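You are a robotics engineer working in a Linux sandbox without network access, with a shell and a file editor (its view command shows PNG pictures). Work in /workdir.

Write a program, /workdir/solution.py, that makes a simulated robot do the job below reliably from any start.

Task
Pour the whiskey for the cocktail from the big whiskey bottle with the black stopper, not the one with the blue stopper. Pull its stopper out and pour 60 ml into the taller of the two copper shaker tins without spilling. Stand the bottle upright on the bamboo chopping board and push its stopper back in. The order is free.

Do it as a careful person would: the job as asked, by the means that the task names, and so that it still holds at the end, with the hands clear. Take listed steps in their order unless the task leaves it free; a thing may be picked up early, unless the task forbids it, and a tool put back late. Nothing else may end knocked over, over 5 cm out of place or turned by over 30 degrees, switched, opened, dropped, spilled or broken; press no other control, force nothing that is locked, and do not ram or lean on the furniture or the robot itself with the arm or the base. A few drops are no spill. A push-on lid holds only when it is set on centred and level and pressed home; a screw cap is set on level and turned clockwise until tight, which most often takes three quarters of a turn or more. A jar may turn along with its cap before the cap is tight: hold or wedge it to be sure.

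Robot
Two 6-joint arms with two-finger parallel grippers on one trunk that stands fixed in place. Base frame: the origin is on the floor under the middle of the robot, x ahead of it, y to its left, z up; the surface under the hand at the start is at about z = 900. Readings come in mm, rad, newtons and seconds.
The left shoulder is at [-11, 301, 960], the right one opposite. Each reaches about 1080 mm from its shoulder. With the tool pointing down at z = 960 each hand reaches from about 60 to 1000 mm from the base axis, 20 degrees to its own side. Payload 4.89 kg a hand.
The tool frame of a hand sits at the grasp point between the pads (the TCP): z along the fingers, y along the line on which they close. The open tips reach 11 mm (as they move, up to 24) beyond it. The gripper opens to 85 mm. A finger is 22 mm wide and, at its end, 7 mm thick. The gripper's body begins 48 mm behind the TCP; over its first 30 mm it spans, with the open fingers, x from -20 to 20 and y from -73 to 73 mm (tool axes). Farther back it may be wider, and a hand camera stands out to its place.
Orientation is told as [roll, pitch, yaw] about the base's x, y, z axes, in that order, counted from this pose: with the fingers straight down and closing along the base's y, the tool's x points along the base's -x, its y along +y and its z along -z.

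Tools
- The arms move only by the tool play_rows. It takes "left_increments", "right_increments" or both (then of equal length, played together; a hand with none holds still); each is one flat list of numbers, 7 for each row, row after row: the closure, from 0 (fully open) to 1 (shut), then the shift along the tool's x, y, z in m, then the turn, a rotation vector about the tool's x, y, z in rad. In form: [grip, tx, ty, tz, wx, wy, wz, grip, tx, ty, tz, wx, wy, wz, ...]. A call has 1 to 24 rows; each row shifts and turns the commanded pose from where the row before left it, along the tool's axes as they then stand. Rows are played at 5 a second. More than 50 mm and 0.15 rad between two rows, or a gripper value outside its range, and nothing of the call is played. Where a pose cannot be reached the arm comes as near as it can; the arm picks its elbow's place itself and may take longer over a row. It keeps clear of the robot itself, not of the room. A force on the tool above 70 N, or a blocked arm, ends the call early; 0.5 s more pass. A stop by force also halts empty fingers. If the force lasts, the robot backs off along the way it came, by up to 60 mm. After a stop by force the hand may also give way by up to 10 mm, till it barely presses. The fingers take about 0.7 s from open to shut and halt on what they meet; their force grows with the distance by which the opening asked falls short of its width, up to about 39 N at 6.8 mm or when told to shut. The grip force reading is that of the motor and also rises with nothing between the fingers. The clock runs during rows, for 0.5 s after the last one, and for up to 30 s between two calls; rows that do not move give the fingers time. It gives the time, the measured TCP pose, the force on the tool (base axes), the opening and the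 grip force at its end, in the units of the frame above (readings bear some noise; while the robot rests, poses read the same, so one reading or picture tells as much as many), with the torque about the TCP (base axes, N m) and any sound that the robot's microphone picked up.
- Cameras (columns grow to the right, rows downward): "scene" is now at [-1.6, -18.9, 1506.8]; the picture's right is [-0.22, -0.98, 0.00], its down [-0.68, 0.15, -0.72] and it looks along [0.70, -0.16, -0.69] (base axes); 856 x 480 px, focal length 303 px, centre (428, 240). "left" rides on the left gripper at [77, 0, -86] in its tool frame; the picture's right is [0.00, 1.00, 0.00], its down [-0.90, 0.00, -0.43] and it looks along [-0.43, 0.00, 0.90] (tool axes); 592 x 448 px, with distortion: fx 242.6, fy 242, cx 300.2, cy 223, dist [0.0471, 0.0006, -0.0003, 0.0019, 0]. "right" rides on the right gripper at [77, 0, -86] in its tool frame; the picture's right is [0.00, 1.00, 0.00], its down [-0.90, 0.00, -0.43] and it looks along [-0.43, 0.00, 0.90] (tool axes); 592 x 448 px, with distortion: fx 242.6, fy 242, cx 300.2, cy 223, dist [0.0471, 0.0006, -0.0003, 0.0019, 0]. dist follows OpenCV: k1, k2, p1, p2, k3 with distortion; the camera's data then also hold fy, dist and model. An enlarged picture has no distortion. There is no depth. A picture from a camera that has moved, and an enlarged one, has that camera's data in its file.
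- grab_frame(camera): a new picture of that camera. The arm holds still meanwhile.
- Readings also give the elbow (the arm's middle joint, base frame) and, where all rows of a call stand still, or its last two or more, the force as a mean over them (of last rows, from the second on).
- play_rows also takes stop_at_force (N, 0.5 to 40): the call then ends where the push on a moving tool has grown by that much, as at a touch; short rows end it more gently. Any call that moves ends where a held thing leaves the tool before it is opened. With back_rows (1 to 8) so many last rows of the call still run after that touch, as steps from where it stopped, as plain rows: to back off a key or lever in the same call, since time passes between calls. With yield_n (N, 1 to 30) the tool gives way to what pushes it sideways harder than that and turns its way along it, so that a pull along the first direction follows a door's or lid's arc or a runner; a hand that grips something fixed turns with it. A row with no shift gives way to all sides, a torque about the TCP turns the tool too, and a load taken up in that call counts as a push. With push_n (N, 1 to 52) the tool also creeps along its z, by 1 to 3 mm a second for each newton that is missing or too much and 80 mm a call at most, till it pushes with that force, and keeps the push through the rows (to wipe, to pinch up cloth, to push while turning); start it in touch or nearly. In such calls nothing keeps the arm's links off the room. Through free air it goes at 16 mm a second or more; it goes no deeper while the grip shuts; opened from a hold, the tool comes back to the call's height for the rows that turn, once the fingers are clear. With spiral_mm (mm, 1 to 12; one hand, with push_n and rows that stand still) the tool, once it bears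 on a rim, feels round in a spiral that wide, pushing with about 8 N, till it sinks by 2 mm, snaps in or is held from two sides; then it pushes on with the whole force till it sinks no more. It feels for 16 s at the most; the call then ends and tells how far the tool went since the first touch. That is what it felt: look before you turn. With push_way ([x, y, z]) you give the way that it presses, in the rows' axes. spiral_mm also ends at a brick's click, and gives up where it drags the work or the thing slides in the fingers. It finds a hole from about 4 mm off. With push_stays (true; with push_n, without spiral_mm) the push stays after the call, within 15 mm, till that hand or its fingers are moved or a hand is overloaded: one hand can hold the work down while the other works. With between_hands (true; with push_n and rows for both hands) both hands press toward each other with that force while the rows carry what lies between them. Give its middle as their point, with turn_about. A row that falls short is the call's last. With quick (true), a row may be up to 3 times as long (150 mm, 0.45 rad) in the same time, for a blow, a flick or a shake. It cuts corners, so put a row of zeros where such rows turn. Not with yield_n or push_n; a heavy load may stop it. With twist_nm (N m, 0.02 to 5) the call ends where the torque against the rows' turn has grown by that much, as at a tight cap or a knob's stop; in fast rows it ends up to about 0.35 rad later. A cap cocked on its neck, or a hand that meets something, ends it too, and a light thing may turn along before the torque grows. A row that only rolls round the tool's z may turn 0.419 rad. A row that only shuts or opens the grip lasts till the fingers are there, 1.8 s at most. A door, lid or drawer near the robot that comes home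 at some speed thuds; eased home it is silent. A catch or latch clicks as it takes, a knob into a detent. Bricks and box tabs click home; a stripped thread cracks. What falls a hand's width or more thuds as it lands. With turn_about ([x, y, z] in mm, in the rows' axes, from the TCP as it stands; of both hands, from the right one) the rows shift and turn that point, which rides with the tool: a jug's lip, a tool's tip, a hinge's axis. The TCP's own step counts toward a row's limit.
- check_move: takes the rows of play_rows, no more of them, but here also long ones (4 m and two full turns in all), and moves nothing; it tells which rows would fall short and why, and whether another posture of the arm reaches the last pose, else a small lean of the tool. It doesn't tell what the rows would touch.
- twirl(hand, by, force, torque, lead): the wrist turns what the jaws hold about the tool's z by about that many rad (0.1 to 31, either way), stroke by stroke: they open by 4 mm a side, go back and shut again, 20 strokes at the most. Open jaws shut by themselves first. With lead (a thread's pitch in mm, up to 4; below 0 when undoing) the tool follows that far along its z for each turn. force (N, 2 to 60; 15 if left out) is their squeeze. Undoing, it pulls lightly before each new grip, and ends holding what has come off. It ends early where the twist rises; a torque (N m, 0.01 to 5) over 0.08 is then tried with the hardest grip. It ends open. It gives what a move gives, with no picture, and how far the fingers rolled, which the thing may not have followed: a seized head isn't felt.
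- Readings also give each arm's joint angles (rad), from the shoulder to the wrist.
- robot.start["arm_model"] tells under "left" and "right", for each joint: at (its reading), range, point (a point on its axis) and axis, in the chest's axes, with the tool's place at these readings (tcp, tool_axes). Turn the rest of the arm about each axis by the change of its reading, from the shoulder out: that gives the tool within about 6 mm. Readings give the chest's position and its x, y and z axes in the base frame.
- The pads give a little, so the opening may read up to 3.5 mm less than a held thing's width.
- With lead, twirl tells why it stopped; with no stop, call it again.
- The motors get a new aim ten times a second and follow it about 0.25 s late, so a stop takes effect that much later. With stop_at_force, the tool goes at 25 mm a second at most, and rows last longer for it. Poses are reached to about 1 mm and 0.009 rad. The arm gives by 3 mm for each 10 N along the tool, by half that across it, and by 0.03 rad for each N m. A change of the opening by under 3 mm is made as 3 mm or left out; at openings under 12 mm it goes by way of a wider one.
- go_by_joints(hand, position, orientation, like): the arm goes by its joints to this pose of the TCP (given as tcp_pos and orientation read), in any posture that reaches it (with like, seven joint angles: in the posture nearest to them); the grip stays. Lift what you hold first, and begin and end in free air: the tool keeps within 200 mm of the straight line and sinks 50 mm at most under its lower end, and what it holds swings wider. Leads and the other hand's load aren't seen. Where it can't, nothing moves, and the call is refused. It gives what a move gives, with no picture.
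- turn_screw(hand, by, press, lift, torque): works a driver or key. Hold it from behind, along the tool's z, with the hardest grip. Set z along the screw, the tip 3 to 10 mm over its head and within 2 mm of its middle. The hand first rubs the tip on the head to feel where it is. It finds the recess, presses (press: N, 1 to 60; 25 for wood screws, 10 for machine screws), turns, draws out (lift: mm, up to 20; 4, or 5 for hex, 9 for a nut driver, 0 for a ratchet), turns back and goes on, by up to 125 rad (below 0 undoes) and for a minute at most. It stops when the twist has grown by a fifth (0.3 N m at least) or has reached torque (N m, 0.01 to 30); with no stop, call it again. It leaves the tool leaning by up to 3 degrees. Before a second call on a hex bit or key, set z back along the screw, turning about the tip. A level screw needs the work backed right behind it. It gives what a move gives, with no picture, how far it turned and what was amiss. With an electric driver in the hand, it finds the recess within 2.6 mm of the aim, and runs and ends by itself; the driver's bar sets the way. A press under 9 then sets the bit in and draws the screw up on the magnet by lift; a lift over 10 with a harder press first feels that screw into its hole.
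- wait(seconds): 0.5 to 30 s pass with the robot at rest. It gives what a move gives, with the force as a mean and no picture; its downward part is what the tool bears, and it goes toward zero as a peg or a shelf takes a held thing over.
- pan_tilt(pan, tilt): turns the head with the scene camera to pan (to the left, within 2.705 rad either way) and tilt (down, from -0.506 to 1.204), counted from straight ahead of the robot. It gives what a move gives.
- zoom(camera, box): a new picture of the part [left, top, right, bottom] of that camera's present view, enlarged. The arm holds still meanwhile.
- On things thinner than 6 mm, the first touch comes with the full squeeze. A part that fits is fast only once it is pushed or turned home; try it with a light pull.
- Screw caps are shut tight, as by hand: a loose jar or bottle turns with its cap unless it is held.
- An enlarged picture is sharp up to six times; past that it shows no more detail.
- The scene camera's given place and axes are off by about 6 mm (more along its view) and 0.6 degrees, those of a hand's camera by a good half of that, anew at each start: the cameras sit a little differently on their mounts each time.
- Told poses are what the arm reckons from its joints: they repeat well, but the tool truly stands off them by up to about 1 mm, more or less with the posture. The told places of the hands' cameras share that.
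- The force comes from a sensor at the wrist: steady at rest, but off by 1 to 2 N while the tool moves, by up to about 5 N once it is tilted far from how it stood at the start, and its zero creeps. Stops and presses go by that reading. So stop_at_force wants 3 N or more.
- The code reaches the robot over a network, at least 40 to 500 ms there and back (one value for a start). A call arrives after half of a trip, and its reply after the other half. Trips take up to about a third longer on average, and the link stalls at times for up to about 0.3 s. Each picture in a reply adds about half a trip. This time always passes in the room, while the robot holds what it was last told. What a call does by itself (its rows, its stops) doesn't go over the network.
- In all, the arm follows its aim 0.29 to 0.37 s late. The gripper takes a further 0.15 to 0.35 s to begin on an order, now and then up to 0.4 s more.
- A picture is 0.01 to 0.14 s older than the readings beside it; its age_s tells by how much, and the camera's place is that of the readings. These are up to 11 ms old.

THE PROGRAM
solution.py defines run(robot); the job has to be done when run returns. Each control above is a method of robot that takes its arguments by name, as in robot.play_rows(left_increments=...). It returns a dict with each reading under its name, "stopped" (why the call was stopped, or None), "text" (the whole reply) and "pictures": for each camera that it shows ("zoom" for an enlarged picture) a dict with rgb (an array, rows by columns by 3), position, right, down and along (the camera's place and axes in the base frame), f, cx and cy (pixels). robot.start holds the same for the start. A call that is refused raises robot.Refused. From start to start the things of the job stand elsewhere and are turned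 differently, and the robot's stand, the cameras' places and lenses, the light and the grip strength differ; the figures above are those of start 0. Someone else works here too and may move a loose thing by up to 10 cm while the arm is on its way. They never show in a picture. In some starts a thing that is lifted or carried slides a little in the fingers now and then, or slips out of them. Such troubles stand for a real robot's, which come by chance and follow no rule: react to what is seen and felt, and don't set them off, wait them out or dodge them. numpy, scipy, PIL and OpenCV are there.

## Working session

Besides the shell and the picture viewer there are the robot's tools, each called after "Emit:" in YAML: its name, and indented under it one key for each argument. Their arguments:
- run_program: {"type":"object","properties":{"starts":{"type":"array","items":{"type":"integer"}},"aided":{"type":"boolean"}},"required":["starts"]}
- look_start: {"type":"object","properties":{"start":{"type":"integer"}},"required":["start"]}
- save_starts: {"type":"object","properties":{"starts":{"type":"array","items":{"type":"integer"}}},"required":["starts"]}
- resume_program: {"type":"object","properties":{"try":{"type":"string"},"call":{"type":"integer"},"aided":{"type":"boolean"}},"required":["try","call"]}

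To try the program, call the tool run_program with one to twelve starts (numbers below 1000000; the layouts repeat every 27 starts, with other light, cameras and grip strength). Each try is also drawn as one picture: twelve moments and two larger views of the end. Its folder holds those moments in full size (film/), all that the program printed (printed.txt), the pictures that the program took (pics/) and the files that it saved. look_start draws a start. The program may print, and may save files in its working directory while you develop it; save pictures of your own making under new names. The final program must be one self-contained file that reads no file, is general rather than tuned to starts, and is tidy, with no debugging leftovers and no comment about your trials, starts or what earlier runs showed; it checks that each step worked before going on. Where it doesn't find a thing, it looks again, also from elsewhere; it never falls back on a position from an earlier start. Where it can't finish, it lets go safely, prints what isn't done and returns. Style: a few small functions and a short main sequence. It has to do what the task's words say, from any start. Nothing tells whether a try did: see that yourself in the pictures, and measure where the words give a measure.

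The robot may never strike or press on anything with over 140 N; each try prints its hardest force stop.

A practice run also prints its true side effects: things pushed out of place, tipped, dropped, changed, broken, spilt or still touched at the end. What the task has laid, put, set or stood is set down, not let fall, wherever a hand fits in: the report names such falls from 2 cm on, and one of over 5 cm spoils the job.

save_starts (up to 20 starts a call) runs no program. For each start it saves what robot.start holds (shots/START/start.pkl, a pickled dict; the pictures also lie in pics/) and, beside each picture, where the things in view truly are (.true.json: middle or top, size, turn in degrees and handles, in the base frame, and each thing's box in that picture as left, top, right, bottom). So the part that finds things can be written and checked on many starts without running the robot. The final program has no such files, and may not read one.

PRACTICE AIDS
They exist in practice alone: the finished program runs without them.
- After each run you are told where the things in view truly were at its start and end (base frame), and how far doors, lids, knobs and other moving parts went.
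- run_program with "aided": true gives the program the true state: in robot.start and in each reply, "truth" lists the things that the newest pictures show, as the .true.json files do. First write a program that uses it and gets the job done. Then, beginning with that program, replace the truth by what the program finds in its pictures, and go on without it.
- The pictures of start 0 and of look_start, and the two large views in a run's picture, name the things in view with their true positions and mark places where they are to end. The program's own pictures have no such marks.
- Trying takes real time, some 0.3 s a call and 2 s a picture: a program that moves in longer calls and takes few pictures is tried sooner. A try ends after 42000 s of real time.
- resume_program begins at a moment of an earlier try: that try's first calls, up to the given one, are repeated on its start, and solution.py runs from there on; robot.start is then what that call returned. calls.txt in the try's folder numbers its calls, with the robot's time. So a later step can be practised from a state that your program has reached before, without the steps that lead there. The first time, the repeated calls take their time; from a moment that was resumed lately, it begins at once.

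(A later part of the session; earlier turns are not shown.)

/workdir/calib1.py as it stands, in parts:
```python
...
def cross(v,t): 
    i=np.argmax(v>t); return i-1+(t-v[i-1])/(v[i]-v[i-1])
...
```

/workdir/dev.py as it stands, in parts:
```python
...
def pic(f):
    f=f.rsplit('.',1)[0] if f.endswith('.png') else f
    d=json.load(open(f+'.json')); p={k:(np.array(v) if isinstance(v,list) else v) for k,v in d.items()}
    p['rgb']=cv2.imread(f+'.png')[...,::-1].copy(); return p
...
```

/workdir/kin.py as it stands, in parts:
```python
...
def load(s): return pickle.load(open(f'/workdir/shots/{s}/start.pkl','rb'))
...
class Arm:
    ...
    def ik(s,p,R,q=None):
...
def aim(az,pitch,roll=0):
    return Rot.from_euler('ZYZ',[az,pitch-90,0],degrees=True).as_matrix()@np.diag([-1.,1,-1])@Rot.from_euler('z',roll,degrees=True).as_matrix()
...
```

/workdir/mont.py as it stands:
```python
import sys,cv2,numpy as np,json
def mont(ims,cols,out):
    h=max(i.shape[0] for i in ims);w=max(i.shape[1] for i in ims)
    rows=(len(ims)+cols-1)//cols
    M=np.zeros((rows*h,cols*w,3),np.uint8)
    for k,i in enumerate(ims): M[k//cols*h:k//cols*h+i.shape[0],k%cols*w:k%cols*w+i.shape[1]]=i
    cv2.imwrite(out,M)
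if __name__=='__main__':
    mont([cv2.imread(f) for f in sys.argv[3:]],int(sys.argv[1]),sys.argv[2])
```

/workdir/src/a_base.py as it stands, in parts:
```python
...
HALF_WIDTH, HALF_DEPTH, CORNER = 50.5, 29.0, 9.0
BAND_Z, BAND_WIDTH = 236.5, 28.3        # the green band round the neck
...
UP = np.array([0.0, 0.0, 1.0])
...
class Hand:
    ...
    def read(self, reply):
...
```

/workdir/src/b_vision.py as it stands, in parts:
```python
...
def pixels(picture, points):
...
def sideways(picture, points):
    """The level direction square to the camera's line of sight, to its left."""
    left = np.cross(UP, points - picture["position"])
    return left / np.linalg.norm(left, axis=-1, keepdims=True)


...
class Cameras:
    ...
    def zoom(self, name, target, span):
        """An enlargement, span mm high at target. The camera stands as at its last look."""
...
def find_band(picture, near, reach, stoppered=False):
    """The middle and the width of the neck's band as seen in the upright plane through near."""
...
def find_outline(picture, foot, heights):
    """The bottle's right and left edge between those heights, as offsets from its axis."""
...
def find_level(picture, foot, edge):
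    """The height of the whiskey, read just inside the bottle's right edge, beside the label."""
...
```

```bash
cd /workdir && P=runs/011_start11/pics; python3 mont.py 3 tmp/m.png $P/061_left.png $P/086_right.png $P/083_right.png $P/104_left.png $P/126_left.png $P/127_zoom.png; ls runs/011_start10/film runs/011_start10/pics | grep png | tr '\n' ' '
```

```text
00_0s.png 01_8s.png 02_25s.png 03_36s.png 04_49s.png 05_54s.png 06_71s.png 07_86s.png 08_94s.png 09_105s.png 10_121s.png 11_133s.png 000_left.png 000_right.png 000_scene.png 005_scene.png 006_zoom.png 010_left.png 011_zoom.png 014_left.png 015_zoom.png 018_left.png 019_zoom.png 029_scene.png 031_zoom.png 034_zoom.png 036_zoom.png 039_scene.png 053_left.png 054_zoom.png 064_scene.png 065_zoom.png 076_scene.png 077_zoom.png 088_scene.png 089_zoom.png 
```

View /workdir/tmp/m.png

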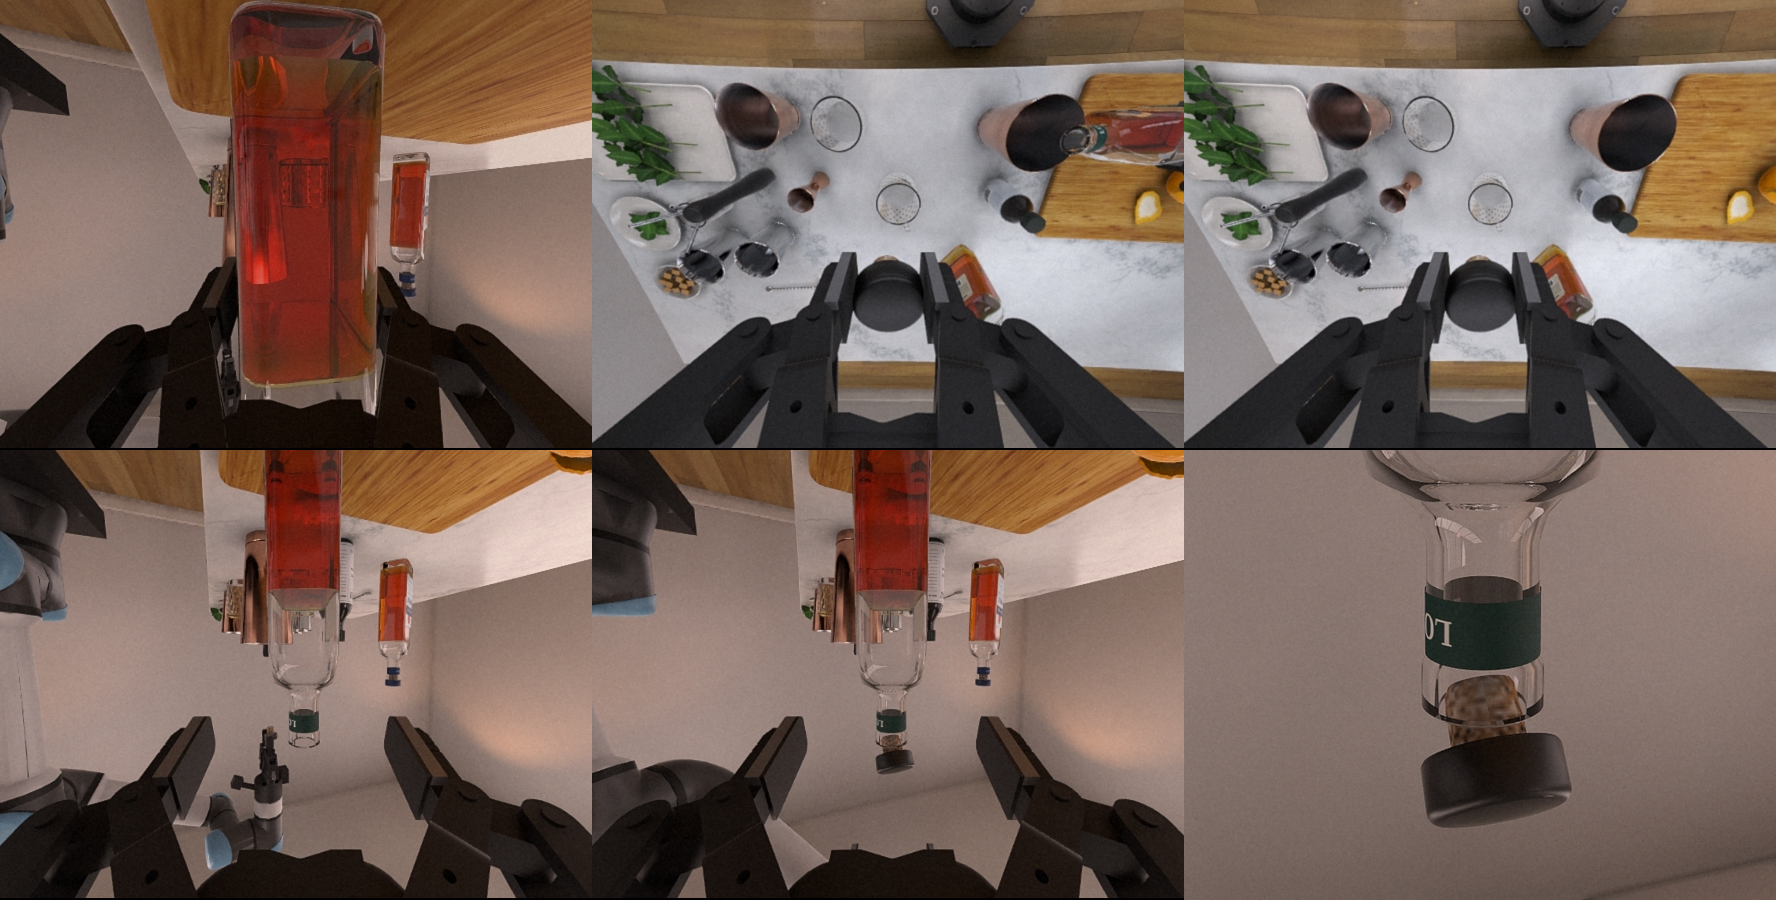

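View /workdir/runs/011_start10/film.png

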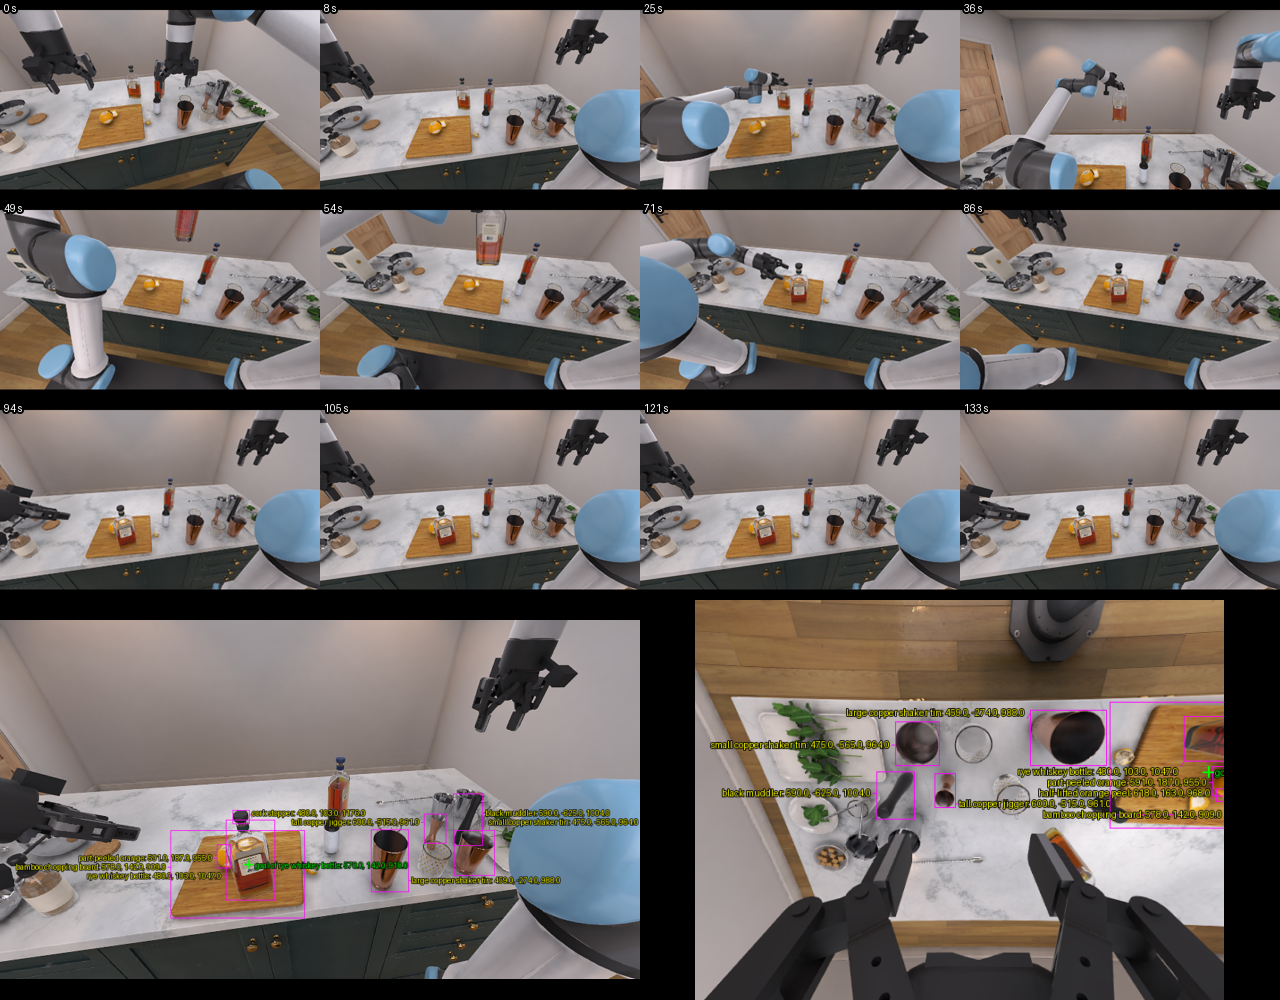

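```bash
cd /workdir && cat > t5.py <<'E'
import re,glob,numpy as np
from scipy.optimize import least_squares
D=[]
for i,f in enumerate(sorted(glob.glob('runs/011_*/printed.txt'))):
    t=open(f).read()
    for m in re.finditer(r'in left \[.*?\] tilt \d+ yaw (\S+) gap (\S+)\n(?:.*in right.*\n)?\s+outline \[\s*(\S+)\s+(\S+)\s*\] (\S+)',t):
        D.append((i,float(m[1]),float(m[5])))
D=np.array(D); n=int(D[:,0].max())+1
def W(sl,hw,hd,c,d=457):
    e=[]
    for x,y in np.array([[1,1],[1,-1],[-1,1],[-1,-1]])*[hw-c,hd-c]:
        a,b=x*np.cos(sl)-y*np.sin(sl),x*np.sin(sl)+y*np.cos(sl)
        e+=[(a+s)*d/(d+b) for s in(-c,c)]
    return np.ptp(e,axis=0)
f=lambda p: np.r_[W(np.radians(D[:,1]-90),*p[:3])*(1+p[3:][D[:,0].astype(int)])-D[:,2],p[3:]*30]
r=least_squares(f,np.r_[50,29,9,np.zeros(n)]); print(r.x.round(3)); 
for d,e in sorted(zip(D.tolist(),r.fun),key=lambda k:abs((k[0][1])%180-90)): print(abs(d[1]%180-90),d[2],round(e,1),end=' | ')
E
python3 t5.py; cat > t6.py <<'E'
from kin import *
np.set_printoptions(precision=2,suppress=True,linewidth=200)
st=load(0); L=Arm(st,'left'); R=Arm(st,'right'); print(); print(R.rng.T, R.at)
for y in (0,50,100,150,200):
    print(y,[next((z for z in range(1450,1100,-10) if R.ik(np.array([x,y,z],float),aim(-45,90)) is not None),0) for x in (430,490,550,600)])
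for y,z in ((0,1562),(80,1562),(80,1530),(120,1562),(0,1500)):
    print(y,z,[L.ik(np.array([470,y,z],float),aim(a,p)) is not None for a in(-20,-110) for p in (15,30)])
for a in(-115,-45,0,65): print(a,R.ik(np.array([430,-200,1400.]),aim(a,90)))
E
python3 t6.py
```

```text
[ 5.1866e+01  2.8996e+01  1.4448e+01 -1.0000e-03 -4.4000e-02  1.0000e-02
  1.0000e-02 -2.2000e-02  7.0000e-03 -4.0000e-03 -1.1000e-02  9.0000e-03
  9.0000e-03  2.7000e-02  1.3000e-02]
0.0 106.4 0.3 | 0.0 106.2 0.5 | 1.0 106.6 0.4 | 1.0 106.3 0.7 | 1.0 109.7 -1.5 | 1.0 109.8 0.2 | 1.0 109.8 0.2 | 2.0 107.3 0.8 | 3.0 107.9 0.0 | 5.0 108.8 -0.9 | 6.0 107.1 0.6 | 8.0 108.0 -0.2 | 11.0 109.5 -0.2 | 14.0 108.5 -0.1 | 14.0 107.1 -0.9 | 14.0 111.1 0.4 | 21.0 106.7 0.1 | 24.0 104.9 -0.6 | 32.0 106.8 -0.2 | 37.0 106.1 -0.3 | 38.0 106.8 -0.0 | 40.0 106.9 -0.9 | 44.0 104.1 0.0 | 44.0 103.5 0.3 | 46.0 101.7 1.1 | 49.0 100.9 -0.9 | 49.0 103.2 -0.4 | 54.0 97.6 -0.1 | 56.0 96.3 0.0 | 59.0 88.4 0.2 | 63.0 89.3 -0.5 | 66.0 83.0 1.3 | 67.0 84.0 0.3 | 68.0 83.3 0.0 | 72.0 79.9 -0.1 | 75.0 77.2 0.3 | 76.0 71.1 1.2 | 79.0 70.8 2.1 | 82.0 70.8 -1.7 | 83.0 68.0 -0.1 | 86.0 63.9 -0.4 | 86.0 66.2 -1.0 | 89.0 63.8 -0.2 | 89.0 63.9 0.1 | 
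[[-2.97 -1.66  0.03 -1.15 -2.97 -3.05]
 [ 2.97  1.95  2.86  4.76  2.97  3.05]] [-0.16 -0.23  1.39  1.16  1.57 -0.16]
0 [1400, 1370, 1330, 1300]
50 [1370, 1340, 1300, 1260]
100 [1340, 1310, 1270, 1220]
150 [1300, 1270, 1220, 1170]
200 [1260, 1220, 1170, 1110]
0 1562 [True, True, False, False]
80 1562 [True, True, False, False]
80 1530 [True, True, False, False]
120 1562 [True, True, False, False]
0 1500 [True, True, True, True]
-115 [0.22 0.03 0.82 0.85 1.57 2.23]
-45 [0.22 0.03 0.82 0.85 1.57 1.01]
0 [0.22 0.03 0.82 0.85 1.57 0.22]
65 [ 0.22  0.03  0.82  0.85  1.57 -0.91]
```

```bash
cd /workdir && cat > t6.py <<'E'
from kin import *
np.set_printoptions(precision=2,suppress=True,linewidth=200)
st=load(0); L=Arm(st,'left'); R=Arm(st,'right')
for x,y,z in ((470,0,1540),(450,0,1545),(440,0,1545),(440,40,1545)):
    print(x,y,z,[(lambda q: None if q is None else q[2].round(2))(L.ik(np.array([x,y,z],float),aim(a,p))) for a in(-20,-105) for p in (15,30)])
S=set()
for s in range(30):
    for t in json.load(open(f'shots/{s}/pics/000_scene.true.json'))['things']:
        if 'rye' in t['name']: S.add(tuple(t['size']))
print(S)
print([ (load(s)['left_tcp_pos'],load(s)['right_tcp_pos']) for s in (0,5,10,17,22)])
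E
python3 t6.py; grep -h "sight_bottle" runs/011_start17/printed.txt runs/011_start3/printed.txt runs/011_start6/printed.txt| cut -c1-120; python3 mont.py 2 tmp/m.png runs/011_start4/pics/08[0-2]_zoom.png runs/011_start0/pics/08[0-2]_zoom.png runs/011_start8/pics/08[0-2]_zoom.png runs/011_start11/pics/081_zoom.png
```

```text
470 0 1540 [np.float64(1.33), np.float64(1.08), np.float64(0.44), None]
450 0 1545 [np.float64(1.33), np.float64(1.09), np.float64(0.51), np.float64(0.2)]
440 0 1545 [np.float64(1.34), np.float64(1.1), np.float64(0.56), np.float64(0.3)]
440 40 1545 [np.float64(1.42), np.float64(1.17), np.float64(0.4), np.float64(0.17)]
{(101.0, 58.0, 258.0)}
[([381.2, 72.7, 1287.0], [440.5, -347.1, 1287.1]), ([378.5, 83.2, 1327.4], [328.5, -205.2, 1355.7]), ([353.5, 160.4, 1322.0], [354.6, -157.3, 1287.0]), ([376.2, 95.2, 1287.0], [407.0, -243.1, 1287.0]), ([347.7, 171.6, 1286.9], [372.8, -108.5, 1287.4])]
sight_bottle #7-9 t=14.2 (59.3, 'err', array([-7.6,  5.8]), ([939.0, -155.0, 1029.0], 131.0, 0))
sight_bottle #11-13 t=16.4 (0.5, 'err', array([-7.2,  5.4]), ([939.0, -155.0, 1029.0], 131.0, 0))
sight_bottle #14-16 t=18.9 (0.6, 'err', array([-6.9,  5.9]), ([939.0, -155.0, 1029.0], 131.0, 0))
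sight_bottle #44-46 t=64.8 (7.4, 'err', array([-8.4,  7. ]), ([516.0, 53.0, 1047.0], 128.0, 0))
sight_bottle #7-9 t=12.8 (9.6, 'err', array([0.5, 1.4]), ([650.0, -139.0, 1029.0], 129.0, 0))
sight_bottle #11-13 t=15.2 (1.7, 'err', array([0.8, 3.1]), ([650.0, -139.0, 1029.0], 129.0, 0))
sight_bottle #14-16 t=17.3 (0.8, 'err', array([0.6, 3.8]), ([650.0, -139.0, 1029.0], 129.0, 0))
sight_bottle #41-43 t=59.1 (3.6, 'err', array([-0.6,  3.5]), ([488.0, 60.0, 1047.0], 131.0, 0))
sight_bottle #7-9 t=14.7 (26.2, 'err', array([-0.2,  0.2]), ([884.0, -3.0, 1029.0], -32.0, 0))
sight_bottle #11-13 t=17.5 (0.8, 'err', array([ 0.5, -0.1]), ([884.0, -3.0, 1029.0], -32.0, 0))
sight_bottle #14-16 t=20.4 (2.1, 'err', array([-1.2,  1.1]), ([884.0, -3.0, 1029.0], -32.0, 0))
sight_bottle #42-44 t=70.5 (2.0, 'err', array([-1.4,  2.5]), ([506.0, 50.0, 1047.0], -45.0, 0))[ WARN:0@0.017] global loadsave.cpp:275 findDecoder imread_('runs/011_start4/pics/08[0-2]_zoom.png'): can't open/read file: check file path/integrity
[ WARN:0@0.017] global loadsave.cpp:275 findDecoder imread_('runs/011_start0/pics/08[0-2]_zoom.png'): can't open/read file: check file path/integrity
[ WARN:0@0.017] global loadsave.cpp:275 findDecoder imread_('runs/011_start8/pics/08[0-2]_zoom.png'): can't open/read file: check file path/integrity
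Traceback (most recent call last):
  File "/workdir/mont.py", line 9, in <module>
    mont([cv2.imread(f) for f in sys.argv[3:]],int(sys.argv[1]),sys.argv[2])
    ~~~~^^^^^^^^^^^^^^^^^^^^^^^^^^^^^^^^^^^^^^^^^^^^^^^^^^^^^^^^^^^^^^^^^^^^
  File "/workdir/mont.py", line 3, in mont
    h=max(i.shape[0] for i in ims);w=max(i.shape[1] for i in ims)
  File "/workdir/mont.py", line 3, in <genexpr>
    h=max(i.shape[0] for i in ims);w=max(i.shape[1] for i in ims)
          ^^^^^^^
AttributeError: 'NoneType' object has no attribute 'shape'
```

View /workdir/tmp/m.png

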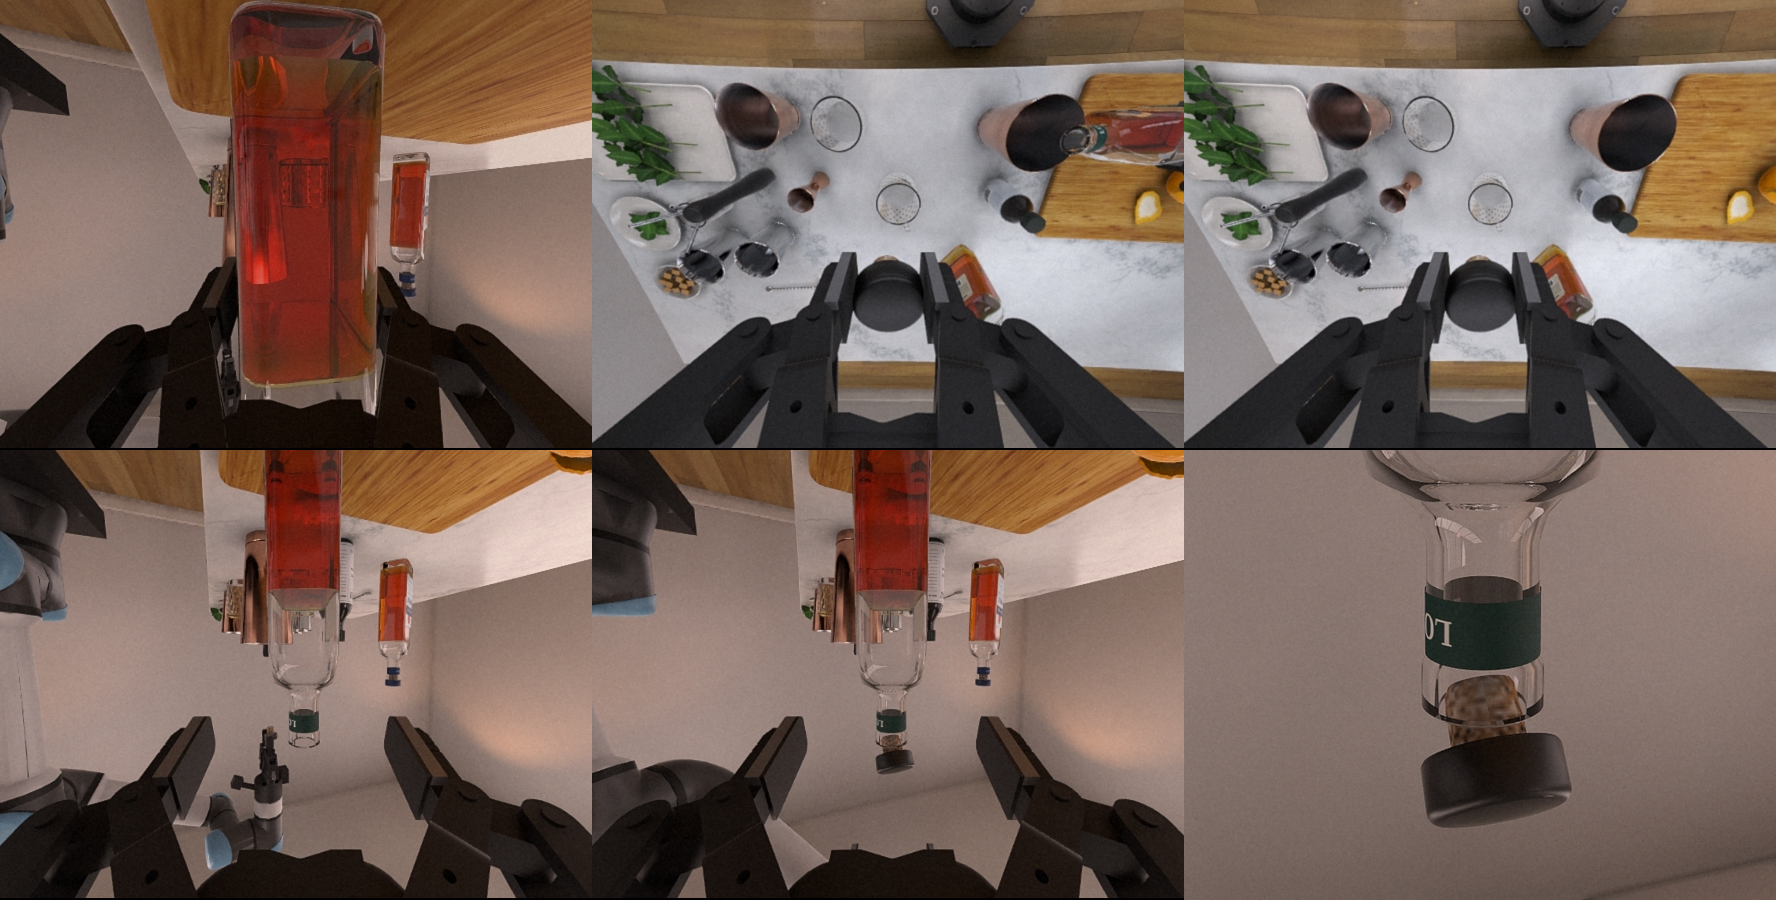

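```bash
cd /workdir && cat > t7.py <<'E'
from dev import pic,mont
import glob,sys
exec(open('src/a_base.py').read()+open('src/b_vision.py').read())
ims=[]
for d in sys.argv[1:]:
    w=pic(d+'/pics/000_scene'); rgb=w['rgb'].reshape(-1,3).astype(np.float32); rgb=rgb[rgb.max(1)<252]; white=np.median(rgb[rgb.min(1)>=np.percentile(rgb.min(1),85)],axis=0)
    for f in sorted(glob.glob(d+'/pics/*zoom.png')):
        p=pic(f)
        if p['position'][2]>1570:
            p['colour']=p['rgb'].astype(np.float32)/white
            foot=np.array([470,0,1440.]); left=sideways(p,foot)
            b=find_band(p,foot+UP*BAND_Z+np.cross(UP,left)*14,60)
            if b is None: continue
            e=find_outline(p,foot,(25,60)); lean=(b[0]-foot)@left-e.mean(); lv=find_level(p,foot,e[0]+.45*lean)
            im=p['rgb'][...,::-1].copy(); front=foot+np.cross(UP,left)*(HALF_DEPTH-CORNER/2); front[2]=lv
            for o in (1.5,6.5):
                u,v=pixels(p,front+left*(0.95*(e[0]+.45*lean)+o)); im[int(round(v)),int(round(u))]=(255,0,0)
            ims.append(cv2.resize(im[:,328:528],None,fx=2,fy=2,interpolation=cv2.INTER_CUBIC)); print(f,b[1].round(2),np.ptp(e).round(1),round(b[0][2]-lv,2)); break
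mont(ims,len(ims),'tmp/m.png')
E
python3 t7.py runs/011_start{0,4,8,11} runs/010_start2
```

```text
runs/011_start0/pics/077_zoom.png 26.58 106.4 116.62
runs/011_start4/pics/077_zoom.png 26.93 106.2 82.47
runs/011_start8/pics/077_zoom.png 27.12 109.6 106.47
runs/011_start11/pics/081_zoom.png 26.55 107.1 109.29
runs/010_start2/pics/122_zoom.png 26.97 107.3 112.06
```

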